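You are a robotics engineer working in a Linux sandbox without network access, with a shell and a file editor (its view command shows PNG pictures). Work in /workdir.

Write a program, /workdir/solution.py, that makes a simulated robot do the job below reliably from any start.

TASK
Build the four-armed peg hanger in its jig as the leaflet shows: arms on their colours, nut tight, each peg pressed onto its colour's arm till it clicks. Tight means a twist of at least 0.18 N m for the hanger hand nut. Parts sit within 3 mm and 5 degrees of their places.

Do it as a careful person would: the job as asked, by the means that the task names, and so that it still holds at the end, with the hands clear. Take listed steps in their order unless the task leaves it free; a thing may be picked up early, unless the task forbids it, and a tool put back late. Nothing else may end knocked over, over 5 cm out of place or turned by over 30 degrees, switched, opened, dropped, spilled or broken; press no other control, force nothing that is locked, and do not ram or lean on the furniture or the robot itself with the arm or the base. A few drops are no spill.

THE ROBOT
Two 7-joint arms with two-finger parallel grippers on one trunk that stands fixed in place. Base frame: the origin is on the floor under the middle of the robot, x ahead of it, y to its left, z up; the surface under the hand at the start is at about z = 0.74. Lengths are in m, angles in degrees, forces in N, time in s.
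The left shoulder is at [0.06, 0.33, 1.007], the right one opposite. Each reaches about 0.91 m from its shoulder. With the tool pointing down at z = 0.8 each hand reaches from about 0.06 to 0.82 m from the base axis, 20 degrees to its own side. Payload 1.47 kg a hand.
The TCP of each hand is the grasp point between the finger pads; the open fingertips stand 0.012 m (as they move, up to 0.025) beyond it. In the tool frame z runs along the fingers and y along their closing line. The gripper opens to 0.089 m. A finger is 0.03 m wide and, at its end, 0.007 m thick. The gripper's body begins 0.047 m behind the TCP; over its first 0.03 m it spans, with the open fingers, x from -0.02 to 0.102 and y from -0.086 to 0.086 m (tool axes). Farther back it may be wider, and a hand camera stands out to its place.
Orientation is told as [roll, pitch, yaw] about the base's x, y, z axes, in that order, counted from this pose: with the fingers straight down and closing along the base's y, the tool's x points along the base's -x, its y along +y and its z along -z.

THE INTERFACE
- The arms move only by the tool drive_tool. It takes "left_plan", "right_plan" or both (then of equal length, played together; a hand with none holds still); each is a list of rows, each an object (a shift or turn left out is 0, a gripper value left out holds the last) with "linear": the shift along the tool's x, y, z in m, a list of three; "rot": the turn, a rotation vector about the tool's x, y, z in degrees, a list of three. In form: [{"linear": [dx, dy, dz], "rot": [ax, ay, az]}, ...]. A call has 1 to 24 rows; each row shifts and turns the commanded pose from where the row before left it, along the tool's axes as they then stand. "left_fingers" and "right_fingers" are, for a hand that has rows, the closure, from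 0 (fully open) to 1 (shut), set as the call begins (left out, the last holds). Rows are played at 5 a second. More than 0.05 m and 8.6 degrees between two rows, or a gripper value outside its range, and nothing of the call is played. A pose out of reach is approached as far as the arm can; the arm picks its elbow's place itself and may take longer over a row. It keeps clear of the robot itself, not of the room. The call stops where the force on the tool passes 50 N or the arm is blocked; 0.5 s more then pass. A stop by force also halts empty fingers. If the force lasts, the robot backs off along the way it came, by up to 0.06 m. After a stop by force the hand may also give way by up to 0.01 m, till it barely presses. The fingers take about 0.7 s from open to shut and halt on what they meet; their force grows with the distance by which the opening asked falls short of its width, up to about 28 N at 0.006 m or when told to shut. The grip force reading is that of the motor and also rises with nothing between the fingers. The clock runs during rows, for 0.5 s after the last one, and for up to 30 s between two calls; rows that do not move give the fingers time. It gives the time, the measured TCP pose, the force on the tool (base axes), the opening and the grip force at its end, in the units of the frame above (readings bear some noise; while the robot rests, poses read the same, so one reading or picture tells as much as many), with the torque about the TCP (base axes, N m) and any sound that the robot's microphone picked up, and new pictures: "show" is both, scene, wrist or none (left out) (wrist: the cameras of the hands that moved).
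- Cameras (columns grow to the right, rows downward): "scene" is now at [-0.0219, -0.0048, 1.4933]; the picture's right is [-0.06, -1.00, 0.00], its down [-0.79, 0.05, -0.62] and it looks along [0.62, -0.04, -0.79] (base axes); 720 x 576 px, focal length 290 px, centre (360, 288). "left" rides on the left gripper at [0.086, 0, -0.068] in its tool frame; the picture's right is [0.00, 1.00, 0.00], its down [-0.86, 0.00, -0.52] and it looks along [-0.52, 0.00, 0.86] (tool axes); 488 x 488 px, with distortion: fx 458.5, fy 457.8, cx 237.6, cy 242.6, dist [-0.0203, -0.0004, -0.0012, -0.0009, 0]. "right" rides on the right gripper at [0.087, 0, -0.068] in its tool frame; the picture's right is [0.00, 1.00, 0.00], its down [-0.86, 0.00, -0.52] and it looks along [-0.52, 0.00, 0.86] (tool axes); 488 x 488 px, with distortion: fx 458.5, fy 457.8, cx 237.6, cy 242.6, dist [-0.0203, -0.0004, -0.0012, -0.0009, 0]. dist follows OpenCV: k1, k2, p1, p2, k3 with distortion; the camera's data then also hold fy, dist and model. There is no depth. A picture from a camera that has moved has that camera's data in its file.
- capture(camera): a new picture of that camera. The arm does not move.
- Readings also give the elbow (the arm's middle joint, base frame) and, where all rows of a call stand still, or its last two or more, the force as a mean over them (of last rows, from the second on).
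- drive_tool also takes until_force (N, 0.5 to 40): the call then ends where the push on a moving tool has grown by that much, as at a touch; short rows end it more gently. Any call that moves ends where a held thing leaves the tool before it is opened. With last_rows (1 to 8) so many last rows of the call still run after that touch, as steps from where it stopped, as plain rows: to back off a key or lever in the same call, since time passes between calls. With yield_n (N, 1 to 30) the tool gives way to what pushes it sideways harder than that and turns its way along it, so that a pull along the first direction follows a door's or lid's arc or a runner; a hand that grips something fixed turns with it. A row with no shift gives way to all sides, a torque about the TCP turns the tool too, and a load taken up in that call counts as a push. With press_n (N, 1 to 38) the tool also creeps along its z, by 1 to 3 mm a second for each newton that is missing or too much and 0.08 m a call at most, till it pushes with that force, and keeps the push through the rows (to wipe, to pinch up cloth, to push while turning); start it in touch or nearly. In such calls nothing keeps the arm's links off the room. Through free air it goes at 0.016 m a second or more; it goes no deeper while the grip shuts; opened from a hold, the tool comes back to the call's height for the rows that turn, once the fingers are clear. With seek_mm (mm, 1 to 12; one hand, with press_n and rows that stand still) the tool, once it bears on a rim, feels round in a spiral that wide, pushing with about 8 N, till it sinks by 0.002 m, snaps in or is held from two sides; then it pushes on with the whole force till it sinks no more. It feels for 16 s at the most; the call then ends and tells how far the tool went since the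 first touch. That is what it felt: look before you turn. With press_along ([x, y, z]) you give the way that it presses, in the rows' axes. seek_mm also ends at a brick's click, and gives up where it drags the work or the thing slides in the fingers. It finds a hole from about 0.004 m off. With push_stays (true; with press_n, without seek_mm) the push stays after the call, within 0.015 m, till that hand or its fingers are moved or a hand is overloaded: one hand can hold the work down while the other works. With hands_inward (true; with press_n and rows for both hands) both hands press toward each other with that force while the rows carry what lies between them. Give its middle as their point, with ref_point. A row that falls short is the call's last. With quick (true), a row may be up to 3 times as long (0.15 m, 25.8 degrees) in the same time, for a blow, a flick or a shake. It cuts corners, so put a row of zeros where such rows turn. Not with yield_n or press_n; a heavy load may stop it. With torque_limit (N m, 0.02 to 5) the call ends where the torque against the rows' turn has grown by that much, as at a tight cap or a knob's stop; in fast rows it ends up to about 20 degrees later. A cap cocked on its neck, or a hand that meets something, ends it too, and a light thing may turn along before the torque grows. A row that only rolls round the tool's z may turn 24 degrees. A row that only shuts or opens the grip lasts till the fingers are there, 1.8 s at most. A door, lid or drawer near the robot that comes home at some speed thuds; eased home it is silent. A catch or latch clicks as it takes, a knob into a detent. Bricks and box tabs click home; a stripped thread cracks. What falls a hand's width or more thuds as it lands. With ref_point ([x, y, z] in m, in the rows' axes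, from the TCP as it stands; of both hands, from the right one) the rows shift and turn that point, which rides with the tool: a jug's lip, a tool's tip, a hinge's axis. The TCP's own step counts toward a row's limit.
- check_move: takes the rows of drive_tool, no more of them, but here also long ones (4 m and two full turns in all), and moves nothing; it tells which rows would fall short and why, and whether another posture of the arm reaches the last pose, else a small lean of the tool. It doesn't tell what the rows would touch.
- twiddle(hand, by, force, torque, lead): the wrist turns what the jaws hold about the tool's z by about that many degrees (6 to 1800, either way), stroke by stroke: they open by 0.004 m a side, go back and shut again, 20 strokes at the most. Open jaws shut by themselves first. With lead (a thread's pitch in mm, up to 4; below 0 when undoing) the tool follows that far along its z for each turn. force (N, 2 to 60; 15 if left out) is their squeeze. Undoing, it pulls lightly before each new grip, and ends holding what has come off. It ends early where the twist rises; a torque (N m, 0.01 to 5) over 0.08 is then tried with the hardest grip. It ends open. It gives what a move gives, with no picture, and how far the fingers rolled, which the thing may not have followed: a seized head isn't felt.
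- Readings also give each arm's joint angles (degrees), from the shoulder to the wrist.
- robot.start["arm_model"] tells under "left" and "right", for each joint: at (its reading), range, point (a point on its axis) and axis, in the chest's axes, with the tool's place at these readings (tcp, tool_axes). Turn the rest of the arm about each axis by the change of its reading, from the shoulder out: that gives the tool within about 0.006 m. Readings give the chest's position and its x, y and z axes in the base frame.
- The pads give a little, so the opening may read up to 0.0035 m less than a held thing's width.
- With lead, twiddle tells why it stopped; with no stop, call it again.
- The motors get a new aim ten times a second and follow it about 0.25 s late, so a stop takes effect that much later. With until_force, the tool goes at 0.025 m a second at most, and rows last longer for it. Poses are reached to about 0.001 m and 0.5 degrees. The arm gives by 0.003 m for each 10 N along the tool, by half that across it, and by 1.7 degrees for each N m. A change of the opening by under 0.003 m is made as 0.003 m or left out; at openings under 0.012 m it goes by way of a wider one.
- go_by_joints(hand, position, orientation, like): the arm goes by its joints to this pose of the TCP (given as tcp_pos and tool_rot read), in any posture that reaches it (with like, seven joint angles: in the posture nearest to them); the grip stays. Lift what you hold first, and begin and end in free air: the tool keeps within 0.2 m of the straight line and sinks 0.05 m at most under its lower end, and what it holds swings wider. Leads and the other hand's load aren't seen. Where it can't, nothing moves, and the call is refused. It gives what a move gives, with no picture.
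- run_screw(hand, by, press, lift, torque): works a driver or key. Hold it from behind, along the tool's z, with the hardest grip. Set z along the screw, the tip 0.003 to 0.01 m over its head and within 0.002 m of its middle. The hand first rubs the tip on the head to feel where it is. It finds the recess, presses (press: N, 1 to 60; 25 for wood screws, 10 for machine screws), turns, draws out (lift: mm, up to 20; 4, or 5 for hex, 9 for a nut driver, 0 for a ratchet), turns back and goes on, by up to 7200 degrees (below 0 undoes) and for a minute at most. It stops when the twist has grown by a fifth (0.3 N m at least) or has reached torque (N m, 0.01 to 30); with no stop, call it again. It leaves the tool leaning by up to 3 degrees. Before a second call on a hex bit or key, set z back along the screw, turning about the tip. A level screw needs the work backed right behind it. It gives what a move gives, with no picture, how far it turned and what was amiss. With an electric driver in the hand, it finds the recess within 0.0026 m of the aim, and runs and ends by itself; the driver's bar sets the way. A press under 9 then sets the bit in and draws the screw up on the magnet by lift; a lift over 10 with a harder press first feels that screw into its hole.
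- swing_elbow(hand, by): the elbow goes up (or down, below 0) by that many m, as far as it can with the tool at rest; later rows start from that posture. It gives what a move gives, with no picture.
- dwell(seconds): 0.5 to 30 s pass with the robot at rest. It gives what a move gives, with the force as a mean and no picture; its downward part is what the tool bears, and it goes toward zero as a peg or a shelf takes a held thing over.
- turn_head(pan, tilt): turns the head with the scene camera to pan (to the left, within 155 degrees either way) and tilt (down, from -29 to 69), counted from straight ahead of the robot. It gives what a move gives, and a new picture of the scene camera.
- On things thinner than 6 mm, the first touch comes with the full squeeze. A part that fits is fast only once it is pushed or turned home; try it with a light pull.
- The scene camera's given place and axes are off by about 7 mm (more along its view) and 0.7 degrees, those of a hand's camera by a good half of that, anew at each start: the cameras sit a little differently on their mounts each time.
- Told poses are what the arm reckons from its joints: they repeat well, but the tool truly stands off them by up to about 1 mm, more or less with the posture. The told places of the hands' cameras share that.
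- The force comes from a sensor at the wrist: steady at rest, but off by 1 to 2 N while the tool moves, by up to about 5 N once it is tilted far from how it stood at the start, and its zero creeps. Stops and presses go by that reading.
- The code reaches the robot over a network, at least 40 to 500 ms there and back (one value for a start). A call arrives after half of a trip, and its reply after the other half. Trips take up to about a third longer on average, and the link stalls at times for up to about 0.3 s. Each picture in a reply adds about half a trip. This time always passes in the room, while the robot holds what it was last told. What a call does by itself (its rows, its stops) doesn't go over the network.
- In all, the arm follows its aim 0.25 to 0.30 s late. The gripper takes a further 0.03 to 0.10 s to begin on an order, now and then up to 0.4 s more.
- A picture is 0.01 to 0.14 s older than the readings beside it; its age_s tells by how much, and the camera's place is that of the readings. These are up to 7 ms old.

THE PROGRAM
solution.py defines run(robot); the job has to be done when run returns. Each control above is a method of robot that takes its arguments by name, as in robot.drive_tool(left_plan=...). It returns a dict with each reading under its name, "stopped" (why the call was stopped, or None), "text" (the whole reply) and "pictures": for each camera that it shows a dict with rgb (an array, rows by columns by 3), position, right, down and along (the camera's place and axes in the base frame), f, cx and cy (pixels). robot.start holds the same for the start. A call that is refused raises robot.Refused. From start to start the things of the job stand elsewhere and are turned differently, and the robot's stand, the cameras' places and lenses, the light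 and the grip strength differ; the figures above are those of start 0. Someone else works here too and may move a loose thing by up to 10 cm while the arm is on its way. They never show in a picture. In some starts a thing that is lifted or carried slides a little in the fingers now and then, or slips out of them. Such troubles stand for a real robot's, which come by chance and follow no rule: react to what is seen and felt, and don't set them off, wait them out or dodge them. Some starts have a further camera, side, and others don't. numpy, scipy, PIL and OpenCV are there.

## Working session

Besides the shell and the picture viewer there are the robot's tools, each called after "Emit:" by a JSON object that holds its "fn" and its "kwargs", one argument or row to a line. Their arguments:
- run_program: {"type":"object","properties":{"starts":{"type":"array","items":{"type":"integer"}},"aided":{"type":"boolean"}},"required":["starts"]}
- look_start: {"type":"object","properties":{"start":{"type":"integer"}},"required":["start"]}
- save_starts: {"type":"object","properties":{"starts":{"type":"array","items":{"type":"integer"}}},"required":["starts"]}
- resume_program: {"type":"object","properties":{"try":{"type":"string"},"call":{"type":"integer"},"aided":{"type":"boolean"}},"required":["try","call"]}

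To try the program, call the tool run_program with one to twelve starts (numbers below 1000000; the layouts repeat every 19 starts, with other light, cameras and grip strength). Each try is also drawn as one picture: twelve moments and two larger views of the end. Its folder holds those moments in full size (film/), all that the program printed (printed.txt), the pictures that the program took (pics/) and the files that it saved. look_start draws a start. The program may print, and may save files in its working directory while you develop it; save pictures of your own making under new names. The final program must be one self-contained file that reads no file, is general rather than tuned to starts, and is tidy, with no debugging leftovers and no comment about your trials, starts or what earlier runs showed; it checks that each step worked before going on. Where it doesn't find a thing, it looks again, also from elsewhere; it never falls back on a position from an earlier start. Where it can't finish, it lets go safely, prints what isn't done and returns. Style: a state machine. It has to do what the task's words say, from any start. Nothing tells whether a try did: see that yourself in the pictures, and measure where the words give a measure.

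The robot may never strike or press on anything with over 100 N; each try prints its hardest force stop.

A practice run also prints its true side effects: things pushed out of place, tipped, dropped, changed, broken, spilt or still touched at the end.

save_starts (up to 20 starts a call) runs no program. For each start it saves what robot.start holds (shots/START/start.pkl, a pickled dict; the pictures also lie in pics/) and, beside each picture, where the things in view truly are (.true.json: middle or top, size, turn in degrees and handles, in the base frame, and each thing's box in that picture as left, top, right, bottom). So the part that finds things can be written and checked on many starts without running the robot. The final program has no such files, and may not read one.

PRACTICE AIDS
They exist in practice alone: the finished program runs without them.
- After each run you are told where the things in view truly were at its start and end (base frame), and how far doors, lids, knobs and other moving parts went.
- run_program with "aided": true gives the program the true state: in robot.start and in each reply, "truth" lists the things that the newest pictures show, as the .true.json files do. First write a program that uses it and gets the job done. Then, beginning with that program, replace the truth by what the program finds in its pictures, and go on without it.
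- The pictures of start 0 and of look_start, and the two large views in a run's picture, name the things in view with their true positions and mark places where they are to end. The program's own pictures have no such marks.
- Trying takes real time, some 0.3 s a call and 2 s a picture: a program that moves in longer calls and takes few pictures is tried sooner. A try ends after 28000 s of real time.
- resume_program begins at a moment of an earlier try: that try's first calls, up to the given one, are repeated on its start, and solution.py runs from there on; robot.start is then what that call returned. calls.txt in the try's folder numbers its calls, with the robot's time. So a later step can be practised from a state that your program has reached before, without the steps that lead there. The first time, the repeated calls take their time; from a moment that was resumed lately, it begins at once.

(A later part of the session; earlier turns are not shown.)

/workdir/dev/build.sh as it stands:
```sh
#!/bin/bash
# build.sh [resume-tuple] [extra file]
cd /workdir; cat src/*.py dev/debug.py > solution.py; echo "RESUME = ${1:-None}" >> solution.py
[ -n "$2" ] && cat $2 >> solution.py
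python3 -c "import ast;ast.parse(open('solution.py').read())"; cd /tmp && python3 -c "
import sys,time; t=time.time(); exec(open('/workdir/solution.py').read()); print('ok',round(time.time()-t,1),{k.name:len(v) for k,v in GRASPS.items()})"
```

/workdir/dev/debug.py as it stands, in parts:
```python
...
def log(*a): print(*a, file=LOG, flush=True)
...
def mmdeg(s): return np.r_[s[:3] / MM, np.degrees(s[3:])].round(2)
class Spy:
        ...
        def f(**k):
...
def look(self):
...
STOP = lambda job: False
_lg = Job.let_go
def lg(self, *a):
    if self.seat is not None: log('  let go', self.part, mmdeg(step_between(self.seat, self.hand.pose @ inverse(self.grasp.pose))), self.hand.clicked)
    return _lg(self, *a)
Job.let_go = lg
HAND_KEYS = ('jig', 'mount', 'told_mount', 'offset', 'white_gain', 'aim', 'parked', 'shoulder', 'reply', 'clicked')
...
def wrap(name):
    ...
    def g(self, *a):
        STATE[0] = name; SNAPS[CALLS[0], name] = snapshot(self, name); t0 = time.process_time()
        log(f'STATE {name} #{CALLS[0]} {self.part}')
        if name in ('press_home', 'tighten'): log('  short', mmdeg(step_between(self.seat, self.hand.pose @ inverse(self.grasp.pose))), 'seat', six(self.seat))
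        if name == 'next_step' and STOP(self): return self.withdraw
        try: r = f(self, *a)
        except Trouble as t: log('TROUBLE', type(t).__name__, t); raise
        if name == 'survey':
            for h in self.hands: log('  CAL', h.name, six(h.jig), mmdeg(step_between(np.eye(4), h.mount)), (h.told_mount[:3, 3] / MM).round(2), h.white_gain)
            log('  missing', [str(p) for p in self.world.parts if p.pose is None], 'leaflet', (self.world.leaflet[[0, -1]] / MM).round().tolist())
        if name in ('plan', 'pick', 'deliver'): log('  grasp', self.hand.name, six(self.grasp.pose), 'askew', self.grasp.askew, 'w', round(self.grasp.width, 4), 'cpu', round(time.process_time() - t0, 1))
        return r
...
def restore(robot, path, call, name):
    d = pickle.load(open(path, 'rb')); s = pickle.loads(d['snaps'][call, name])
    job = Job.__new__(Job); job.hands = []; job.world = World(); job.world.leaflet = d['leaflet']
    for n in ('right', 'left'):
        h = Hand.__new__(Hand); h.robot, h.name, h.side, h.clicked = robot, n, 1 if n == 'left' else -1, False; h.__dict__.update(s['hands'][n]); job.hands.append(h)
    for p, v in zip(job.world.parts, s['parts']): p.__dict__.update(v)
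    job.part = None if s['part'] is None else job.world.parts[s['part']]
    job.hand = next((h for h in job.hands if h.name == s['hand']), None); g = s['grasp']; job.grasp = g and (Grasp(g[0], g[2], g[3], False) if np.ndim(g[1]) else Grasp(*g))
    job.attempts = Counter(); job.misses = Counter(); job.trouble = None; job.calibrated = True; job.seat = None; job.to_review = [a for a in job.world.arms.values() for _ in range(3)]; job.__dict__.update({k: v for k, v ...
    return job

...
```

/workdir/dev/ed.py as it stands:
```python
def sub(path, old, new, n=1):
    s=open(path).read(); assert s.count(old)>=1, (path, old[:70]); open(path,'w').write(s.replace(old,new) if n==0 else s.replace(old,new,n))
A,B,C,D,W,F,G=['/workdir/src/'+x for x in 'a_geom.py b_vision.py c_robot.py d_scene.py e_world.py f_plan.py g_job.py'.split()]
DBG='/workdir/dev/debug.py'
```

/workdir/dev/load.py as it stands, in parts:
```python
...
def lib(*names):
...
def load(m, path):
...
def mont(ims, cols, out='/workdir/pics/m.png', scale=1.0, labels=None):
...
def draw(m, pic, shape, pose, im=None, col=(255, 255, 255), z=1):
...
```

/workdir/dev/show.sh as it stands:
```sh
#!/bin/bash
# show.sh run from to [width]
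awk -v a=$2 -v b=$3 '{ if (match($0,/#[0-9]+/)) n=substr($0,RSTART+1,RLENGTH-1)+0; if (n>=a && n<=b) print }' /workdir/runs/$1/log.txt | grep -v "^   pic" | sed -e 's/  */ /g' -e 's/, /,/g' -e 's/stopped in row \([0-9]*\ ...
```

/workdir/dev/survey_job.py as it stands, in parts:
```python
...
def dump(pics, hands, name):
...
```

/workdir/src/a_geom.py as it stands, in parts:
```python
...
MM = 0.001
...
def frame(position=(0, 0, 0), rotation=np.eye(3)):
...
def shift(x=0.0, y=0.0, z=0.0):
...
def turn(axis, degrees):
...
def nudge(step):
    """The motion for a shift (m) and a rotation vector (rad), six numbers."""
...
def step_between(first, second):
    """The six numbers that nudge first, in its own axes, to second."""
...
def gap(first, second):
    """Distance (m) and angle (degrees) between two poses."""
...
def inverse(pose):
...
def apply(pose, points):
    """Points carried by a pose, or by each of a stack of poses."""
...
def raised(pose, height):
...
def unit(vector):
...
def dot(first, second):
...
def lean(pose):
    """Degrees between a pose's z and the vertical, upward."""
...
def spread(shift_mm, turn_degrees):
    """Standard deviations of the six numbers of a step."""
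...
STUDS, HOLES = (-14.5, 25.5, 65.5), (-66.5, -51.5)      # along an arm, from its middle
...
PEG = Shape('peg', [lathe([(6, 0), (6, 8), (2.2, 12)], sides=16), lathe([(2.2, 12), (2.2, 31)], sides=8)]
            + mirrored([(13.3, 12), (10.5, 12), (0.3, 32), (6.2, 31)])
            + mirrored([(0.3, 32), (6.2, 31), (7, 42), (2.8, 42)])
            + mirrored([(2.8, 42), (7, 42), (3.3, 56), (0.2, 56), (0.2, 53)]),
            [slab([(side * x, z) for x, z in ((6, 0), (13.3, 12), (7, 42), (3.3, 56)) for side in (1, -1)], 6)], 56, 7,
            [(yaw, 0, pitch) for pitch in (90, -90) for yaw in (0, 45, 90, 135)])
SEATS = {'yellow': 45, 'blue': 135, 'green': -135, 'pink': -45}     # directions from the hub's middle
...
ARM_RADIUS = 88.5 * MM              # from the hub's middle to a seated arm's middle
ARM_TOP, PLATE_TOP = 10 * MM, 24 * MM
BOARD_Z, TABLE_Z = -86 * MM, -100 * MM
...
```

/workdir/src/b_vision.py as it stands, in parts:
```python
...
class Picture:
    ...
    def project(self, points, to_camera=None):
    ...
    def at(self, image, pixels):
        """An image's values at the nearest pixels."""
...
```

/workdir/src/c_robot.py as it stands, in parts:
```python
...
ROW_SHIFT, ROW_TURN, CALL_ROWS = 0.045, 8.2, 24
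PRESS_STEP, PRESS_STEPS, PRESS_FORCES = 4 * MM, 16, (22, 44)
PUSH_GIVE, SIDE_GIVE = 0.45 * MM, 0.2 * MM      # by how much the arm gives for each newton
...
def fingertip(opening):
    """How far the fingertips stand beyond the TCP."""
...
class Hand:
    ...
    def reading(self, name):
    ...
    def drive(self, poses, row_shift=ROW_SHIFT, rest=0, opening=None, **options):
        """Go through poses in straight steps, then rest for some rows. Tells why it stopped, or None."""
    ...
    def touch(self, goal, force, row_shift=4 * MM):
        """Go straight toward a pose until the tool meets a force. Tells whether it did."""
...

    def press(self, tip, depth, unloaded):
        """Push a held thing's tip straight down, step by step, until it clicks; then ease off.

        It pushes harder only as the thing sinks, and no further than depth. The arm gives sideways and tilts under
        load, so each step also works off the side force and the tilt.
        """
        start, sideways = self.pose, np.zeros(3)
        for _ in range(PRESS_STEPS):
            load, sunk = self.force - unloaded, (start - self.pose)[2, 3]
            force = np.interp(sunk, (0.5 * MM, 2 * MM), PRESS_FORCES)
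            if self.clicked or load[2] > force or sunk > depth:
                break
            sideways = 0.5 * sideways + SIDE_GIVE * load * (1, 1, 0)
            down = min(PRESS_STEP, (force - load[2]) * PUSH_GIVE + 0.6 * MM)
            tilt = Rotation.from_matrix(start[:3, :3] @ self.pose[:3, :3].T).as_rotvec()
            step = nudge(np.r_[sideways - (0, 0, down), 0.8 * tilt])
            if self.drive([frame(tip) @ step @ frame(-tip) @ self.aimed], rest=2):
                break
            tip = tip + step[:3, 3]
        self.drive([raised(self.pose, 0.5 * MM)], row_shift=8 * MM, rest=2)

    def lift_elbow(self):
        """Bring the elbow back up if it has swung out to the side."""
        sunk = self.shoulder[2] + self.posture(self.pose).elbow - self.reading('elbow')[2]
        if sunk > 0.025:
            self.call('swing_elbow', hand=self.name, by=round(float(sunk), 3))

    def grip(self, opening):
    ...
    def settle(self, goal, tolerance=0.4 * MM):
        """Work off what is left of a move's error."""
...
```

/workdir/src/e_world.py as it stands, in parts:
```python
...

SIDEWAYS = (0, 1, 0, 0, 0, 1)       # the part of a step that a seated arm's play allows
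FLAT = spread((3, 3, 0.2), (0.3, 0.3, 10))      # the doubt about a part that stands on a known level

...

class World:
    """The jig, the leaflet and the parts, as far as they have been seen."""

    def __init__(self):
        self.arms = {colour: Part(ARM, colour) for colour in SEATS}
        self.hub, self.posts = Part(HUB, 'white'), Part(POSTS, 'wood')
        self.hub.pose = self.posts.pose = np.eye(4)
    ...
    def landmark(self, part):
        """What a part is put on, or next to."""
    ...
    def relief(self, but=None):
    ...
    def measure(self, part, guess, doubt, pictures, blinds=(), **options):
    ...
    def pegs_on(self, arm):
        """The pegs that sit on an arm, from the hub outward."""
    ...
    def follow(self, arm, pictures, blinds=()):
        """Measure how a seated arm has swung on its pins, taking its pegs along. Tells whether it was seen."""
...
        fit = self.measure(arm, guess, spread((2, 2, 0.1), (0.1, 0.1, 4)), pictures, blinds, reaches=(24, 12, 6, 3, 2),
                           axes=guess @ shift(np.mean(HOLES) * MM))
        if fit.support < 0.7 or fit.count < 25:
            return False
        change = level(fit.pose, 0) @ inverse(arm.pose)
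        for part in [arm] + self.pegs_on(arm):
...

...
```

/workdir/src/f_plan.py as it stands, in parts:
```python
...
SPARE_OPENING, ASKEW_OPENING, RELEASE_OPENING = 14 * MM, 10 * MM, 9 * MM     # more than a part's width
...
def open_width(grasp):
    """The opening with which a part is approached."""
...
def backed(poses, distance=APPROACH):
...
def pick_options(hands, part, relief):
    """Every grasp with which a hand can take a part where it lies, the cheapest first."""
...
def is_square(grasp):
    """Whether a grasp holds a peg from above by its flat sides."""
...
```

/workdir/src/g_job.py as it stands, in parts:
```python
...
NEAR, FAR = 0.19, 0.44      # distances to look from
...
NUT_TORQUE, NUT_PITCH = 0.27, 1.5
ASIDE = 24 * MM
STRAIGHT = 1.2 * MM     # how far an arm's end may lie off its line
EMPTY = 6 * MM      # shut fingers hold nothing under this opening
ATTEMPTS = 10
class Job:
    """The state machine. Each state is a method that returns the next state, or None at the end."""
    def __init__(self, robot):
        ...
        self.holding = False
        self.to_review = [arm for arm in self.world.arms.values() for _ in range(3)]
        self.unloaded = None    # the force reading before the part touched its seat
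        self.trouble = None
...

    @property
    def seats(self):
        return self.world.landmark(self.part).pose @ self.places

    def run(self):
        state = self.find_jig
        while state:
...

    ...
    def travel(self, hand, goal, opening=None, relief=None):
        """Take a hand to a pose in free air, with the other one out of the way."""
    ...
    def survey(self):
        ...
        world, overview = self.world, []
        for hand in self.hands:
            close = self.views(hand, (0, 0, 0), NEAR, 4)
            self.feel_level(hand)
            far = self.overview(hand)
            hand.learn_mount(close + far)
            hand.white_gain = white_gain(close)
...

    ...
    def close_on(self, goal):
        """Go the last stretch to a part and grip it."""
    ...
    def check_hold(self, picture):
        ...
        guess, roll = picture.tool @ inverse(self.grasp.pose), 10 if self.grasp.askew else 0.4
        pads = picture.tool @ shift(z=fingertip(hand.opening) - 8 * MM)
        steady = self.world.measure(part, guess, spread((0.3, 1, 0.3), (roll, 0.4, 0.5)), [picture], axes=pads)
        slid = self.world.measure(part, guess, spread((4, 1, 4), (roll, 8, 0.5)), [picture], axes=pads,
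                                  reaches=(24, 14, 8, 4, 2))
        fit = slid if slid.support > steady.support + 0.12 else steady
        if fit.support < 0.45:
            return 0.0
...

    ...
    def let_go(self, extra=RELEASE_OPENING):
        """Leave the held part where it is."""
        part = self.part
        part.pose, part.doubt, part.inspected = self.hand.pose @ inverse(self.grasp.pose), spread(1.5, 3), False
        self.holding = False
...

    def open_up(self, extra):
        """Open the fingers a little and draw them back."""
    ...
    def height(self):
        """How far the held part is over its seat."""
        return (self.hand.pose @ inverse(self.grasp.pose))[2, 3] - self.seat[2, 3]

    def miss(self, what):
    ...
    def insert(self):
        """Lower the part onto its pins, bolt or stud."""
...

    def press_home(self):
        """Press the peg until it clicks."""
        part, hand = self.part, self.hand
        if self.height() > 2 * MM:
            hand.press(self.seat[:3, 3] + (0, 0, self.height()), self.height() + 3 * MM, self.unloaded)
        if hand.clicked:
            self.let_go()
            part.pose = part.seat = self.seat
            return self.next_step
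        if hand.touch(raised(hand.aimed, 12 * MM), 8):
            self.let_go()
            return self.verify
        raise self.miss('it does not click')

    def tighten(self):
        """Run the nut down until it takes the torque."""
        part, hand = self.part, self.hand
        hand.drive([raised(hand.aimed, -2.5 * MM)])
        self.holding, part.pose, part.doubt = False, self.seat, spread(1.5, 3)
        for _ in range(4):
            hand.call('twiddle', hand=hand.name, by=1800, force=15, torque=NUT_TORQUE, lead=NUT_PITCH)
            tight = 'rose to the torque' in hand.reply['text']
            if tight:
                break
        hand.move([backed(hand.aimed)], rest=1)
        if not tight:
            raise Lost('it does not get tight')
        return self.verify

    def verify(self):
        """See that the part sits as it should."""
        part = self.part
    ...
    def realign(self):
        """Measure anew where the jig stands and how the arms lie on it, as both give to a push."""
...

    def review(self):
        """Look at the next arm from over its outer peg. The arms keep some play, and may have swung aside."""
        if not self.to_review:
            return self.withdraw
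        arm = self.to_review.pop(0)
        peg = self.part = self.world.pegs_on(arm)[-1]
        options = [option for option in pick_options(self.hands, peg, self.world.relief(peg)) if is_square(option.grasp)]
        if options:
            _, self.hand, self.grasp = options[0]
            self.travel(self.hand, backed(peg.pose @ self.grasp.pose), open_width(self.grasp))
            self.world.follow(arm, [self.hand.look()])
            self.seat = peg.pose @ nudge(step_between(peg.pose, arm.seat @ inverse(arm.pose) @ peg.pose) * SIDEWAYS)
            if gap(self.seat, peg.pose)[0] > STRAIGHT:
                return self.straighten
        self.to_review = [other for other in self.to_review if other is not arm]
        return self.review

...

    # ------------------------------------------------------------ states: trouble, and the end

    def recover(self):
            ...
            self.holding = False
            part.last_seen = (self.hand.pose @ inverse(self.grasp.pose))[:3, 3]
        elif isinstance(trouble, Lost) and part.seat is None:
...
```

View /workdir/runs/013_start21/film.png

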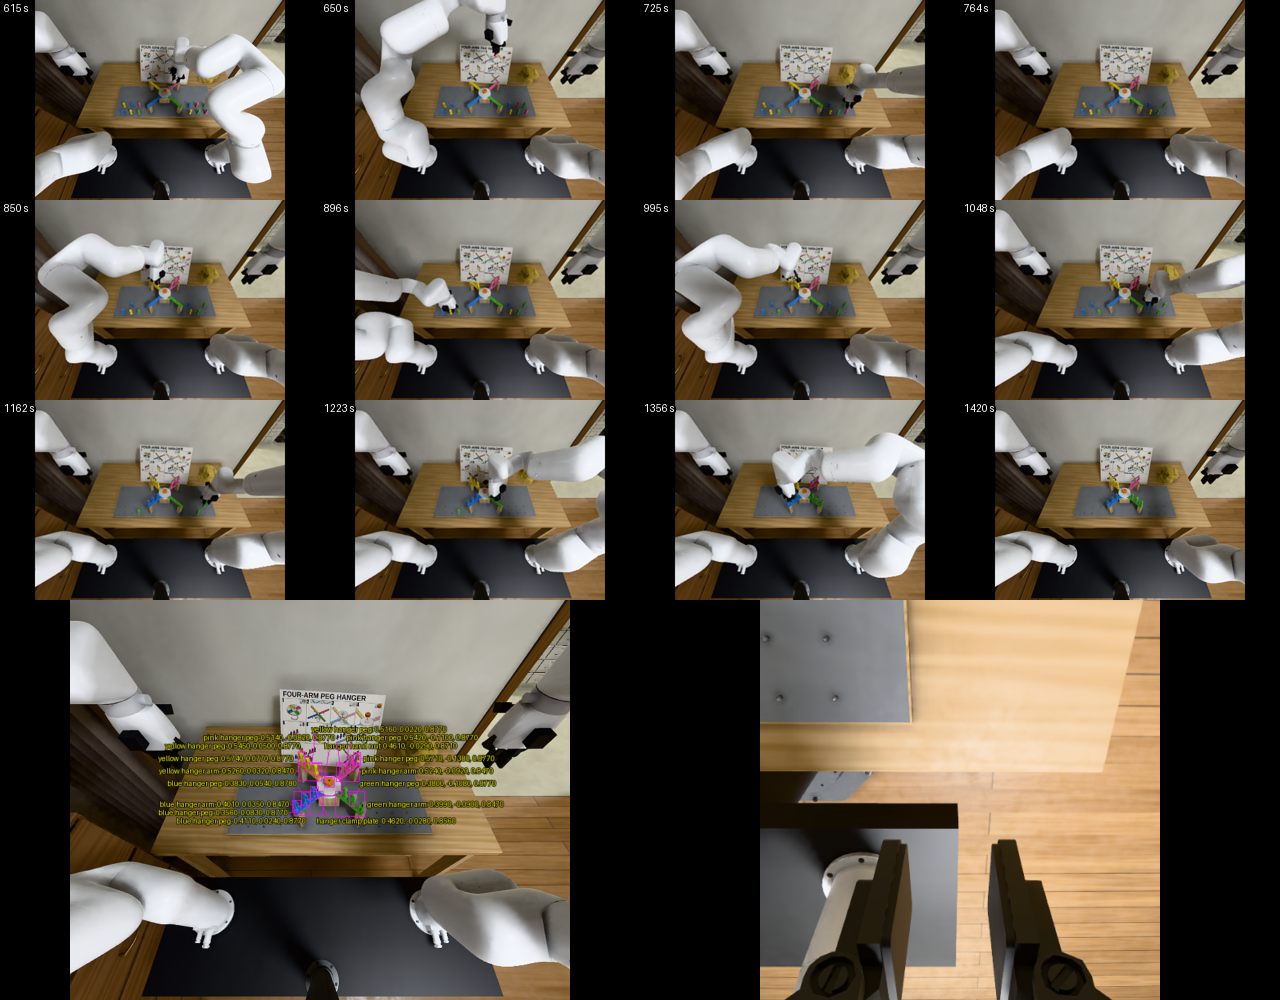

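```bash
cd /workdir && dev/show.sh 013_start21 417 426 150; dev/show.sh 013_start21 387 396 150 | grep "#"; cat > dev/t13.py <<'EOF'
import sys; sys.path.insert(0,'dev')
from load import *
m=lib(); run=sys.argv[1]
hands,pics,d=load(m,f'runs/{run}/dump.pkl'); ims=[]; labs=[]
for me in d['measures']:
    if 0<=me['part']<4 and len(me['pics'])==1 and me['fit'][1]<0.78 and 'axes' in me['o']:
        p=pics[me['pics'][0]]; 
        im=draw(m,p,m.ARM,me['fit'][0],z=1); ims.append(im); labs.append(f"{me['pics'][0]} {me['fit'][1]:.2f}")
mont(ims[:6],3,labels=labs,scale=0.85)
EOF
python3 dev/t13.py 013_start21
```

```text
 #417 t786.1 l 2 [0.5128,0.0221,0.9162] F [-0.1,-0.5,-0.1] T [0.11,-0.03,-0.01] w 0.0119 28.1 
 #418 t787.4 l 2 [0.5128,0.0221,0.9161] F [0.1,-0.6,0.3] T [0.12,-0.01,-0.01] w 0.0119 28.0 
 #419 t789.1 l 7 l_force=4 [0.513,0.0221,0.912] F [0.0,-0.6,0.7] T [0.11,-0.02,-0.01] w 0.0119 27.5 row4 TOUCH
STATE press_home #419 yellow peg
 short [-0.02 0.16 4.72 -0.11 0.09 0.19] seat [51.8 52.88 10. 0. 0. 46.06]
 #420 t790.5 l 3 [0.5134,0.0218,0.9119] [0.1,0.9,-133.8] F [-1.6,0.5,6.8] T [0.19,0.08,-0.01] w 0.0119 27.6 
 #421 t791.9 l 3 [0.5136,0.0216,0.9118] [0.1,1.1,-133.8] F [-2.8,2.4,13.2] T [0.25,0.14,-0.02] w 0.0119 28.3 
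 #422 t793.3 l 3 [0.5139,0.0214,0.9118] [0.2,1.0,-133.8] F [-2.9,2.6,18.9] T [0.26,0.17,-0.02] w 0.0119 27.5 
 #423 t794.7 l 3 [0.5138,0.0216,0.9118] [0.6,0.9,-133.8] F [-1.7,1.2,21.5] T [0.14,0.16,-0.02] w 0.0119 28.1 
 #424 t796.1 l 3 [0.5141,0.0214,0.9117] [0.4,0.8,-133.8] F [-1.7,0.8,22.6] T [0.14,0.14,-0.01] w 0.0119 27.6 
 #425 t797.7 l 4 [0.5141,0.0216,0.9119] F [0.2,-0.3,0.3] T [0.1,0.02,-0.01] w 0.0119 28.0 
 #426 t799.4 l 4 l_force=8 [0.5136,0.0215,0.9241] F [0.1,-0.7,0.4] T [0.14,0.01,-0.01] w 0.0119 28.1 
TROUBLE Trouble it does not click
STATE recover #426 yellow peg
 #387 t743.8 r 2 [0.5759,-0.1397,0.9136] F [-0.3,0.0,0.2] T [-0.01,-0.04,0.0] w 0.0119 28.2 
 #388 t745.1 r 2 [0.5759,-0.1392,0.9137] F [-0.1,0.2,0.3] T [-0.03,-0.01,0.0] w 0.0119 27.6 
 #389 t746.8 r 6 l_force=4 [0.5758,-0.1385,0.9094] F [-0.5,0.4,1.0] T [-0.04,-0.04,0.0] w 0.0119 28.0 row4 TOUCH
STATE press_home #389 pink peg
 #390 t748.2 r 3 [0.5762,-0.1383,0.9087] [-0.2,-12.5,137.3] F [-1.8,-0.3,6.4] T [-0.06,0.1,0.02] w 0.0119 28.1 
 #391 t749.6 r 3 [0.5761,-0.1383,0.9082] [-0.5,-12.5,137.4] F [-1.5,0.7,10.1] T [-0.07,0.19,0.03] w 0.0119 27.3 
 #392 t751.0 r 3 [0.5766,-0.138,0.9075] [-0.1,-12.5,137.4] F [-3.4,0.2,15.7] T [-0.08,0.27,0.04] w 0.0119 27.7 
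 #393 t752.4 r 3 [0.5764,-0.1378,0.9063] [-0.4,-12.2,137.4] F [-2.6,-0.3,18.7] T [-0.05,0.15,0.03] w 0.0119 27.7 
 #394 t753.9 r 3 [0.5766,-0.1378,0.9057] [-0.4,-12.2,137.4] F [-4.4,-0.9,24.2] T [-0.09,0.28,0.04] w 0.0119 27.4 
 #395 t755.3 r 3 [0.5768,-0.1378,0.9024] [-0.6,-12.5,137.0] F [-3.2,0.1,24.3] T [-0.08,0.13,0.02] w 0.0119 28.3 heard: snap
 #396 t757.2 r 5 [0.5767,-0.1379,0.9026] F [-0.9,0.4,1.3] T [-0.1,-0.02,0.02] w 0.0119 27.8 
```

View /workdir/pics/m.png

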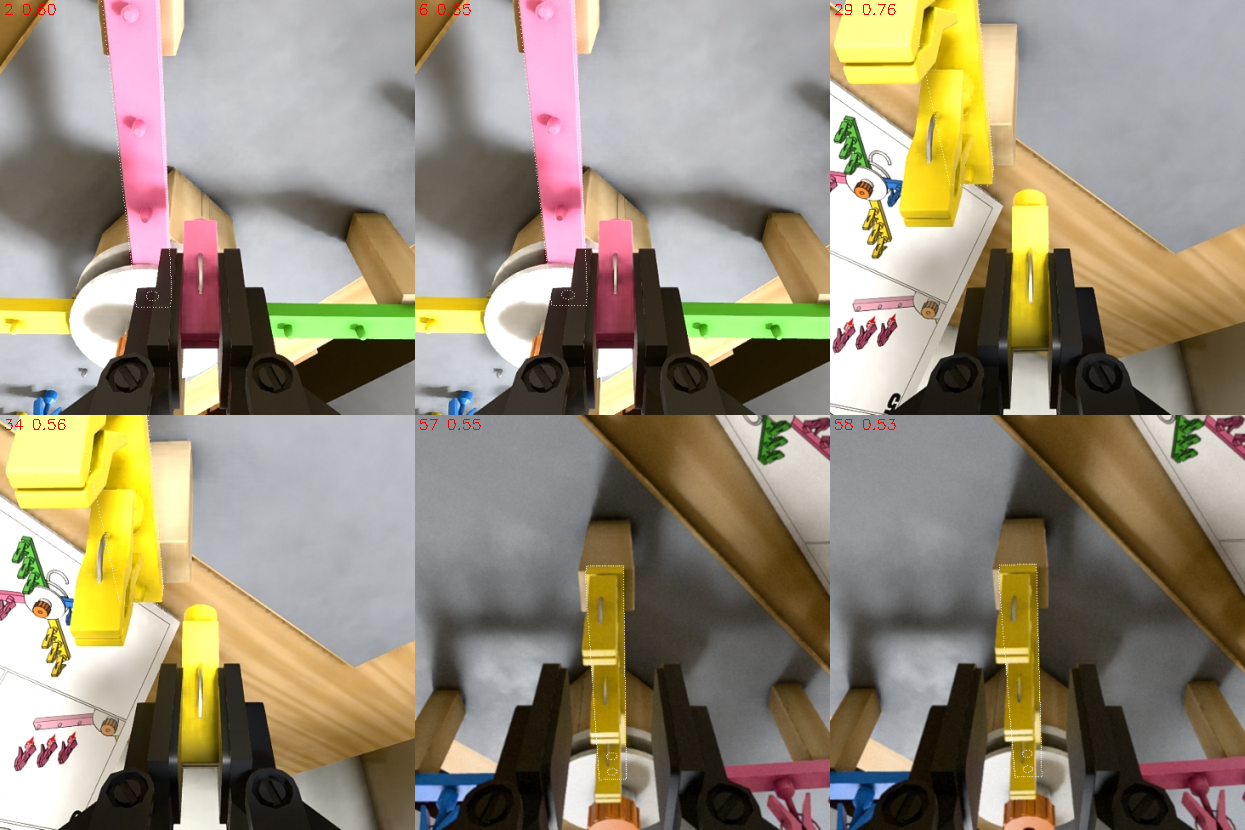

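```bash
cd /workdir && cat > dev/t14.py <<'EOF'
import sys; sys.path.insert(0,'dev')
from load import *
m=lib(); MM=1e-3; ims=[]; labs=[]
for run in sys.argv[1:]:
    hands,pics,d=load(m,f'runs/{run}/dump.pkl'); print(run)
    for me in d['measures']:
        if me['part']>=6 and len(me['pics'])==1 and pics[me['pics'][0]].tag=='pick' and not me['o']:
            p=pics[me['pics'][0]]; w=m.World()
            for q,pose in zip(w.parts,me['poses']): q.pose=pose
            peg=w.parts[me['part']]; fit=me['fit']
            xd=m.unit(p.tool[:3,0]*(1,1,0)); e=(fit[0]-me['guess'])[:3,3]
            f2=w.measure(peg,fit[0],m.spread((3,3,3),(0.3,0.3,10)),[p]); e2=(f2.pose-me['guess'])[:3,3]
            print(f'{peg.colour[:2]} {p.hand.name[0]} tilt{180-m.lean(p.tool):3.0f} xdir{xd[0]:5.1f} along cam {e@xd*1e3:5.2f} ey {e[1]*1e3:5.2f} {fit[1]:.2f}/{fit[2]} | free z {e2@xd*1e3:5.2f} {e2[2]*1e3:5.2f} {f2.support:.2f}')
            if len(ims)<4 and (len(ims)<2 or peg.colour!='pink'):
                z=4; im=draw(m,p,m.PEG,fit[0],z=z); c=(p.project(m.apply(fit[0],m.PEG.middle[None]))[0]*z).astype(int)
                ims.append(im[max(0,c[1]-330):c[1]+330,max(0,c[0]-130):c[0]+130])
                p2=pics[me['pics'][0]+1]; m2=[x for x in d['measures'] if x['pics']==[me['pics'][0]+1]][0]
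                im=draw(m,p2,m.PEG,m2['guess'],z=z); c=(p2.project(m.apply(m2['guess'],m.PEG.middle[None]))[0]*z).astype(int); ims.append(im[max(0,c[1]-330):c[1]+330,max(0,c[0]-130):c[0]+130])
mont(ims,4)
EOF
python3 dev/t14.py 013_start21 009_start33 009_start37
```

```text
013_start21
pi l tilt  0 xdir  1.0 along cam -0.52 ey -0.31 0.90/90 | free z -0.48  0.97 0.97
pi r tilt  0 xdir  1.0 along cam -1.80 ey  0.05 0.88/92 | free z -0.37  1.74 0.97
pi r tilt 12 xdir  1.0 along cam -1.53 ey  0.45 0.98/119 | free z -0.88  0.43 0.99
ye l tilt  0 xdir  1.0 along cam -1.03 ey -0.08 0.96/95 | free z -0.87  0.56 0.97
ye l tilt  0 xdir  1.0 along cam -0.53 ey  0.15 0.87/87 | free z -1.11 -0.58 0.89
ye l tilt 24 xdir -1.0 along cam  0.07 ey  0.47 0.90/112 | free z  0.66  0.38 0.94
bl r tilt  0 xdir  1.0 along cam -1.19 ey -0.07 0.95/104 | free z -0.76  0.68 0.99
bl l tilt  0 xdir  1.0 along cam -0.51 ey -0.25 0.96/96 | free z -0.90 -0.48 0.97
bl l tilt 12 xdir  1.0 along cam -0.87 ey -0.40 0.97/114 | free z -0.93  0.02 0.97
gr r tilt  0 xdir  1.0 along cam -1.09 ey  0.12 0.95/94 | free z -1.18 -0.02 0.95
gr r tilt 12 xdir  1.0 along cam -0.99 ey  0.20 0.93/118 | free z -1.32 -0.16 0.95
gr r tilt 24 xdir -1.0 along cam -0.62 ey -0.45 0.95/126 | free z -0.25  0.24 0.96
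009_start33
pi r tilt  0 xdir  1.0 along cam -0.63 ey  0.07 0.92/100 | free z  0.23  1.59 0.96
pi r tilt  0 xdir  1.0 along cam -0.40 ey -0.17 0.97/107 | free z -0.26  0.20 0.98
pi r tilt  0 xdir -1.0 along cam -0.64 ey -0.27 0.98/107 | free z -0.13  0.83 0.99
ye l tilt 24 xdir -1.0 along cam -0.85 ey -0.28 0.96/127 | free z -0.16  0.64 0.98
ye l tilt  0 xdir  1.0 along cam -0.06 ey  0.09 0.97/104 | free z  0.10  0.26 0.99
ye l tilt  0 xdir  1.0 along cam -0.04 ey  0.28 0.96/100 | free z  0.15  0.34 0.98
bl l tilt  0 xdir  1.0 along cam -0.03 ey  0.02 0.97/104 | free z  0.65  1.12 0.98
bl l tilt  0 xdir  1.0 along cam  0.24 ey  0.29 0.94/99 | free z  1.04  1.22 0.97
bl r tilt  0 xdir  1.0 along cam -0.28 ey -0.02 0.95/105 | free z  0.55  1.21 0.98
gr r tilt  0 xdir  1.0 along cam  0.04 ey -0.23 0.97/107 | free z  0.48  0.59 0.98
gr r tilt  0 xdir  1.0 along cam -0.27 ey -0.34 0.99/108 | free z  0.04  0.43 0.99
gr r tilt 24 xdir -1.0 along cam -0.35 ey -0.40 0.96/127 | free z  0.48  0.70 0.98
009_start37
pi r tilt 24 xdir  1.0 along cam  0.13 ey  0.92 0.98/123 | free z  0.94  0.64 0.98
pi r tilt 12 xdir  1.0 along cam  0.08 ey  0.50 0.98/116 | free z  0.15  0.05 0.98
pi r tilt 12 xdir -1.0 along cam -0.05 ey  0.12 0.96/112 | free z  1.26  1.53 0.98
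ye l tilt 36 xdir  1.0 along cam  0.25 ey -0.64 0.68/51 | free z -0.13  1.69 0.89
ye l tilt 36 xdir -0.5 along cam -0.28 ey  0.59 0.90/137 | free z -0.99 -0.60 0.96
```

View /workdir/pics/m.png

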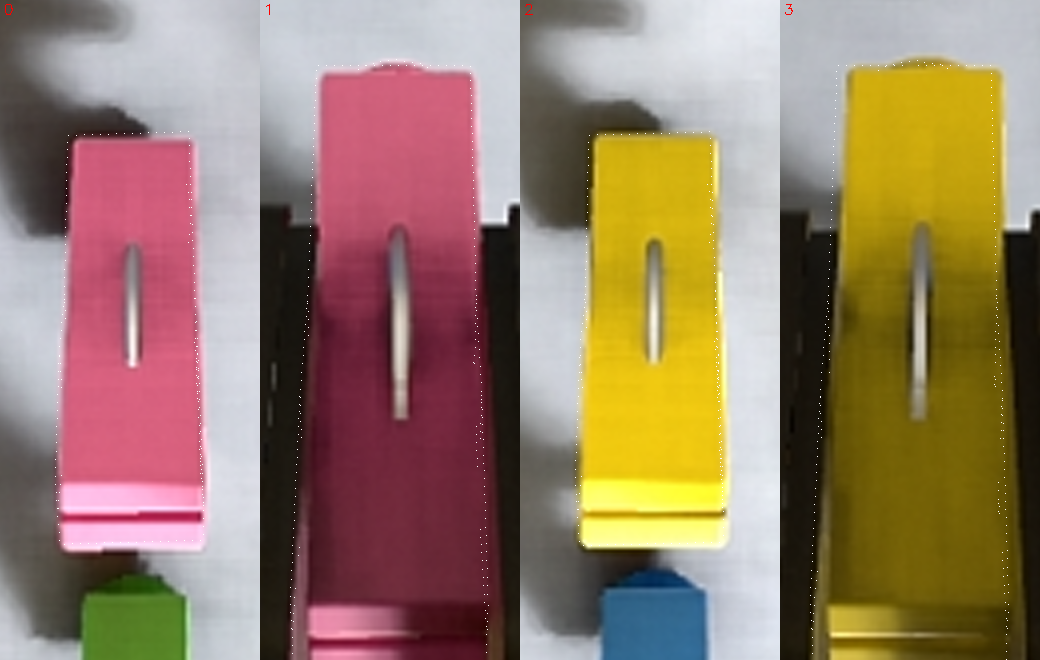

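```bash
cd /workdir && cat > dev/e5.py <<'EOF'
def angles(job):
    job.holding = False; job.part = None; job.realign()
    log('ANG', [(c[:2], mmdeg(step_between(a.seat @ shift(65.5 * MM), a.pose @ shift(65.5 * MM)))[[0, 1, 5]].tolist()) for c, a in job.world.arms.items()])
def experiment(job):
    w = job.world
    for colour, ways in (('pink', (-6.5, 6.5, 0)), ('yellow', (6.5, -6.5, 0))):
        angles(job)
        arm = w.arms[colour]; peg = job.part = w.pegs_on(arm)[-1]
        _, job.hand, job.grasp = [o for o in pick_options(job.hands, peg, w.relief(peg)) if is_square(o.grasp)][0]
        hand = job.hand
        job.travel(hand, backed(peg.pose @ job.grasp.pose), open_width(job.grasp)); w.follow(arm, [hand.look()])
        f0 = hand.force
        job.close_on(peg.pose @ job.grasp.pose)
        stud = arm.seat @ shift(65.5 * MM, 0, ARM_TOP)
        rel = lambda: apply(inverse(stud), (hand.pose @ inverse(job.grasp.pose))[None, :3, 3])[0] / MM
        for goal in ways:
            out = []
            for _ in range(20):
                d = goal - rel()[1]; f = (hand.force - f0) @ stud[:3, :3]
                out.append(f'{rel()[1]:.1f}:{f[1]:.1f}')
                if abs(d) < 0.4 or f[1] * np.sign(d) < -5.5: break
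                ang = np.degrees(np.clip(d, -1.0, 1.0) / 140)
                piv = arm.seat @ shift(-74.5 * MM)
                hand.drive([piv @ turn('z', ang) @ inverse(piv) @ hand.aimed], rest=3)
            log('CURVE', colour, hand.name, goal, ' '.join(out), 'radial', rel()[0].round(1), f[0].round(1))
        job.open_up(SPARE_OPENING)
    angles(job)
EOF
python3 - <<'EOF'
import sys; sys.path.insert(0,'dev')
from ed import *
sub(W,"if fit.support < 0.7 or fit.count < 25:\n            return False\n        change","if fit.support < 0.5 or fit.count < 25:\n            return False\n        change")
EOF
dev/build.sh '("/workdir/runs/013_start21/dump.pkl", 746, "next_step")' dev/e5.py
```

```text
ok 2.2 {'arm': 6060, 'clamp plate': 72, 'nut': 816, 'peg': 26}
```

Emit:
{"fn": "resume_program", "kwargs": {
  "try": "013_start21",
  "call": 746
}}

```text
start 21: the program ran to its end; ended at 1484 s after 119 calls; force stops 0; side effects: none; picture: runs/014_start21/film.png
truly, at the start (base frame, m): pink hanger arm middle [0.521, -0.265, 0.762], turned 0.0 degrees; yellow hanger arm middle [0.521, 0.15, 0.762], turned 0.0 degrees; blue hanger arm middle [0.521, 0.205, 0.762], turned 0.0 degrees; green hanger arm middle [0.482, -0.138, 0.762], turned -160.0 degrees; hanger clamp plate middle [0.46, 0.357, 0.759], turned 21.0 degrees; hanger hand nut middle [0.445, -0.407, 0.762], turned 72.0 degrees; pink hanger peg middle [0.399, -0.273, 0.782], turned 0.0 degrees; pink hanger peg middle [0.399, 0.155, 0.782], turned 0.0 degrees; pink hanger peg middle [0.341, -0.331, 0.782], turned 0.0 degrees; yellow hanger peg middle [0.341, 0.213, 0.782], turned 0.0 degrees; yellow hanger peg middle [0.341, -0.215, 0.782], turned 0.0 degrees; yellow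 hanger peg middle [0.399, 0.271, 0.782], turned 0.0 degrees; blue hanger peg middle [0.399, 0.213, 0.782], turned 0.0 degrees; blue hanger peg middle [0.341, 0.271, 0.782], turned 0.0 degrees; blue hanger peg middle [0.399, -0.215, 0.782], turned 0.0 degrees; green hanger peg middle [0.341, -0.273, 0.782], turned 0.0 degrees
truly, at the end (base frame, m): pink hanger arm middle [0.526, -0.091, 0.847], turned -43.0 degrees; yellow hanger arm middle [0.524, 0.033, 0.847], turned 45.0 degrees; blue hanger arm middle [0.399, 0.032, 0.847], turned 135.0 degrees; green hanger arm middle [0.401, -0.094, 0.847], turned -134.0 degrees; hanger clamp plate middle [0.462, -0.03, 0.856], turned 62.0 degrees; hanger hand nut middle [0.461, -0.03, 0.871], turned 175.0 degrees; pink hanger peg middle [0.545, -0.109, 0.877], turned -43.0 degrees; pink hanger peg middle [0.516, -0.081, 0.877], turned -43.0 degrees; pink hanger peg middle [0.574, -0.136, 0.877], turned -43.0 degrees; yellow hanger peg middle [0.542, 0.051, 0.877], turned 46.0 degrees; yellow hanger peg middle [0.57, 0.08, 0.877], turned 46.0 degrees; yellow hanger peg middle [0.514, 0.023, 0.877], turned 46.0 degrees; blue hanger peg middle [0.381, 0.05, 0.878], turned -46.0 degrees; blue hanger peg middle [0.353, 0.079, 0.877], turned -45.0 degrees; blue hanger peg middle [0.409, 0.022, 0.877], turned -45.0 degrees; green hanger peg middle [0.383, -0.112, 0.877], turned 47.0 degrees
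```

```bash
cd /workdir && grep -h "ANG\|CURVE\|wood posts\|Error" runs/014_start21/log.txt | cut -c1-330
```

```text
   measure wood posts pics [0, 1, 2] sup 0.78 n 238 pose [ 0.12  0.08  0.09  0.01 -0.01  0.01] step [ 0.12  0.08  0.09  0.01 -0.01  0.01]
ANG [('ye', [-0.04, -4.3, -1.97]), ('bl', [-0.37, -3.27, -1.39]), ('gr', [-1.04, 0.91, 0.65]), ('pi', [-0.17, 5.7, 2.71])]
CURVE pink right -6.5 4.9:-0.1 4.4:0.2 2.8:0.4 2.5:0.1 2.0:0.1 0.7:1.1 -0.3:1.8 -1.6:1.7 -2.3:1.1 -3.5:0.6 -4.5:1.9 -5.2:0.9 -6.0:1.7 -6.3:0.8 radial 0.2 -0.1
CURVE pink right 6.5 -6.3:0.8 -6.4:0.5 -5.3:-0.1 -3.4:-0.4 -3.4:0.0 -1.9:-0.1 -1.3:-1.1 -0.4:-0.3 0.7:-1.6 1.6:-1.7 2.6:-1.2 3.6:-1.7 4.8:-1.0 5.7:-1.6 6.0:-0.5 7.1:-2.0 6.5:-0.1 radial -0.1 -1.4
CURVE pink right 0 6.5:-0.1 5.3:-0.1 5.4:-0.1 4.1:0.4 2.5:-0.3 1.9:-0.1 0.9:1.6 0.5:0.5 -0.4:1.1 radial 0.2 0.1
   measure wood posts pics [4, 5, 6] sup 0.78 n 242 pose [-0.01 -0.02  0.09  0.   -0.01 -0.01] step [-0.01 -0.02  0.09  0.   -0.01 -0.01]
ANG [('ye', [-0.03, -6.92, -2.88]), ('bl', [-0.68, -4.98, -2.17]), ('gr', [-0.54, -1.23, -0.25]), ('pi', [0.77, -0.32, 0.37])]
CURVE yellow right 6.5 -7.3:0.1 -5.8:0.4 -4.7:0.5 -4.7:0.4 -3.6:-0.1 -2.2:-0.6 -1.7:-0.1 -0.3:-1.3 0.4:-0.3 1.4:-1.1 2.6:-1.1 3.7:-0.6 4.7:-1.3 5.5:-0.6 6.4:-0.8 radial -0.1 0.2
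CURVE yellow right -6.5 6.4:-0.8 5.8:0.7 4.6:0.9 4.3:0.4 3.1:0.8 1.4:1.1 1.2:1.1 -0.1:2.3 -0.6:1.3 -1.4:2.0 -2.6:2.1 -3.8:2.5 -4.3:1.1 -5.3:1.8 -6.5:2.3 radial -0.3 -0.5
CURVE yellow right 0 -6.5:2.3 -6.4:0.5 -4.5:0.8 -4.0:0.6 -3.3:0.1 -1.9:-0.0 -1.0:-0.9 -0.6:0.3 0.2:-1.2 radial 0.2 0.1
   measure wood posts pics [8, 9, 10] sup 0.75 n 228 pose [ 0.06  0.02  0.08  0.   -0.01  0.01] step [ 0.06  0.02  0.08  0.   -0.01  0.01]
ANG [('ye', [0.15, 0.99, 0.2]), ('bl', [-0.2, -0.01, -0.16]), ('gr', [-0.61, 3.73, 1.7]), ('pi', [0.04, 5.18, 2.36])]
```

```bash
cd /workdir && cat > /tmp/e.py <<'EOF'
import sys; sys.path.insert(0,'dev')
from ed import *
s=open(C).read()
a=s.index("    def press(self"); b=s.index("    def lift_elbow")
s=s[:a]+'''    def press(self, held, depth, first_force, unloaded):
        """Push a thing, whose pose is held, straight down step by step until it clicks; then ease off.

        It gets more than first_force only as it sinks, and goes no further than depth. The arm gives sideways and
        tilts under load, so each step also works off the tilt, the side force, and the drift along the thing's y.
        """
        start, tip, across, sideways = self.pose, held[:3, 3], held[:3, 1], np.zeros(3)
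        for _ in range(PRESS_STEPS):
            moved = self.pose @ inverse(start)
            load, drift = self.force - unloaded, (moved @ held - held)[:3, 3]
            force = np.interp(-drift[2], (0.5 * MM, 2 * MM), (first_force, PRESS_FORCE))
            if self.clicked or load[2] > force or -drift[2] > depth:
                break
            sideways = 0.4 * sideways + (SIDE_GIVE * load - 0.7 * dot(drift, across) * across) * (1, 1, 0)
            down = min(PRESS_STEP, (force - load[2]) * PUSH_GIVE + MM)
            step = nudge(np.r_[sideways - (0, 0, down), -0.8 * Rotation.from_matrix(moved[:3, :3]).as_rotvec()])
            if self.drive([frame(tip) @ step @ frame(-tip) @ self.aimed], rest=2):
                break
            tip = tip + step[:3, 3]
        self.drive([raised(self.pose, 0.5 * MM)], row_shift=8 * MM, rest=2)

'''+s[b:]
open(C,'w').write(s)
sub(C,"PRESS_STEP, PRESS_STEPS, PRESS_FORCES = 4 * MM, 16, (22, 44)","PRESS_STEP, PRESS_STEPS, PRESS_FORCE = 4 * MM, 16, 44")
s=open(G).read()
a=s.index("    def press_home(self):"); b=s.index("    def tighten(self):")
s=s[:a]+'''    def press_home(self):
        """Press the peg until it clicks. One that does not click but holds against a light pull is looked at."""
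        part, hand = self.part, self.hand
        if self.height() > 1.5 * MM:
            hand.press(self.held, self.height() + 3 * MM, 18 if self.misses[part] < 4 else 30, self.unloaded)
        if hand.clicked:
            self.holding, part.pose, part.seat = False, self.seat, self.seat
            if len(self.world.pegs_on(self.world.landmark(part))) == len(STUDS):
                return self.straighten
            self.open_up(RELEASE_OPENING)
            return self.next_step
        if hand.touch(raised(hand.aimed, 12 * MM), 8):
            self.let_go()
            return self.verify
        raise self.miss('it does not click')

    def straighten(self):
        """Lead an arm by its outer peg to both ends of the play that the hub has in the jig, and back to the middle.

        An arm that is askew on the hub slips into line at one of the ends.
        """
        hand, start = self.hand, self.hand.pose
        x, y = (turn('z', -SEATS[self.part.colour]) @ self.held)[:2, 3]
        for angle in (HUB_PLAY, -HUB_PLAY, 0):
            goal = turn('z', angle - np.degrees(np.arctan2(y, x))) @ start
            if not hand.touch(goal, 5, 1.5 * MM):
                hand.settle(goal)
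        self.open_up(SPARE_OPENING)
        return self.next_step

'''+s[b:]
a=s.index("    def review(self):"); b=s.index("    # ------------------------------------------------------------ states: trouble, and the end")
s=s[:a]+'''    def review(self):
        """See that the arms lie on their lines; if they do not, take the worst one by its outer peg."""
        arm = max(self.world.arms.values(), key=off_line)
        if off_line(arm) < STRAIGHT or self.attempts[arm] >= ATTEMPTS:
            return self.withdraw
        self.attempts[arm] += ATTEMPTS // 3
        peg = self.part = self.world.pegs_on(arm)[-1]
        options = [option for option in pick_options(self.hands, peg, self.world.relief(peg)) if is_square(option.grasp)]
        if not options:
            return self.withdraw
        _, self.hand, self.grasp = options[0]
        self.travel(self.hand, backed(peg.pose @ self.grasp.pose), open_width(self.grasp))
        self.close_on(peg.pose @ self.grasp.pose)
        return self.straighten

'''+s[b:]
open(G,'w').write(s)
sub(G,"        self.to_review = [arm for arm in self.world.arms.values() for _ in range(3)]\n","")
sub(G,"STRAIGHT = 1.2 * MM     # how far an arm's end may lie off its line\n","STRAIGHT = 2 * MM       # how far an arm's outer stud may lie off its line\n")
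sub(A,"ARM_TOP, PLATE_TOP =","HUB_PLAY = 0.95                     # how many degrees the hub turns either way in the jig\nARM_TOP, PLATE_TOP =")
sub(G,'''    def run(self):''','''    @property
    def held(self):
        """The pose of the part in the hand."""
        return self.hand.pose @ inverse(self.grasp.pose)

    def run(self):''')
sub(G,"= self.hand.pose @ inverse(self.grasp.pose), spread(1.5, 3), False","= self.held, spread(1.5, 3), False")
sub(G,"return (self.hand.pose @ inverse(self.grasp.pose))[2, 3] - self.seat[2, 3]","return self.held[2, 3] - self.seat[2, 3]")
sub(G,"part.last_seen = (self.hand.pose @ inverse(self.grasp.pose))[:3, 3]","part.last_seen = self.held[:3, 3]")
sub(G,"""        fit = slid if slid.support > steady.support + 0.12 else steady
""","""        unsure = part.shape is PEG and gap(guess, slid.pose)[0] < 2.2 * MM
        fit = slid if slid.support > steady.support + 0.12 and not unsure else steady
""")
sub(G,"spread((4, 1, 4), (roll, 8, 0.5)), [picture], axes=pads,","spread((sideways, 1, 5), (roll, 8, 0.5)), [picture], axes=pads,")
sub(G,"""        pads = picture.tool @ shift(z=fingertip(hand.opening) - 8 * MM)
""","""        pads = picture.tool @ shift(z=fingertip(hand.opening) - 8 * MM)
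        sideways = 1.5 + 4 * abs(picture.tool[2, 0]) if part.shape is PEG else 4
""")
sub(G,"""        for hand in self.hands:
            if hand.pose[2, 3] < 0.12:
""","""        for hand in self.hands:
            if not self.holding and hand.reading('grip_force') > 10:
                hand.grip(hand.opening + RELEASE_OPENING)
            if hand.pose[2, 3] < 0.12:
""")
sub(G,"PROBES = np.array([(0, 0), (0, 0), (1.6, 0), (-1.6, 0), (0, 0), (0, 1.4), (0, -1.4), (3, 0), (-3, 0)]) * MM     # aims, as insertions fail",
 "PROBES = np.array([(0, 0), (0, 0), (1.5, 0), (-1.5, 0), (0, 0), (0, 1.3), (0, -1.3), (2.8, 0), (-2.8, 0)]) * MM    # aims after misses")
sub(W,"guess = arm.seat @ nudge(step_between(arm.seat, arm.pose) * SIDEWAYS)","guess = arm.seat @ nudge(step_between(arm.seat, arm.pose) * (0.6, 1, 0, 0, 0, 1))")
sub(W,"SIDEWAYS = (0, 1, 0, 0, 0, 1)       # the part of a step that a seated arm's play allows\n","")
sub(W,'''class World:''','''def off_line(arm):
    """How far a seated arm's outer stud lies to the side of where it should."""
    return abs((inverse(arm.seat) @ arm.pose @ shift(STUDS[-1] * MM))[1, 3])


class World:''')
sub(DBG,"job.to_review = [a for a in job.world.arms.values() for _ in range(3)]; ","")
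sub(DBG,"""_lg = Job.let_go
def lg(self, *a):""","""_lg = Job.open_up
def lg(self, *a):""")
sub(DBG,"Job.let_go = lg","Job.open_up = lg")
sub(DBG,"        if name == 'next_step' and STOP","        if name == 'straighten' and self.hand.clicked: log('  let go', self.part, mmdeg(step_between(self.seat, self.held)), 'True+')\n        if name == 'review': log('  OFF', [round(off_line(a) / MM, 1) for a in self.world.arms.values()])\n        if name == 'next_step' and STOP")
EOF
python3 /tmp/e.py; dev/build.sh
```

```text
ok 1.6 {'arm': 6060, 'clamp plate': 72, 'nut': 816, 'peg': 26}
```

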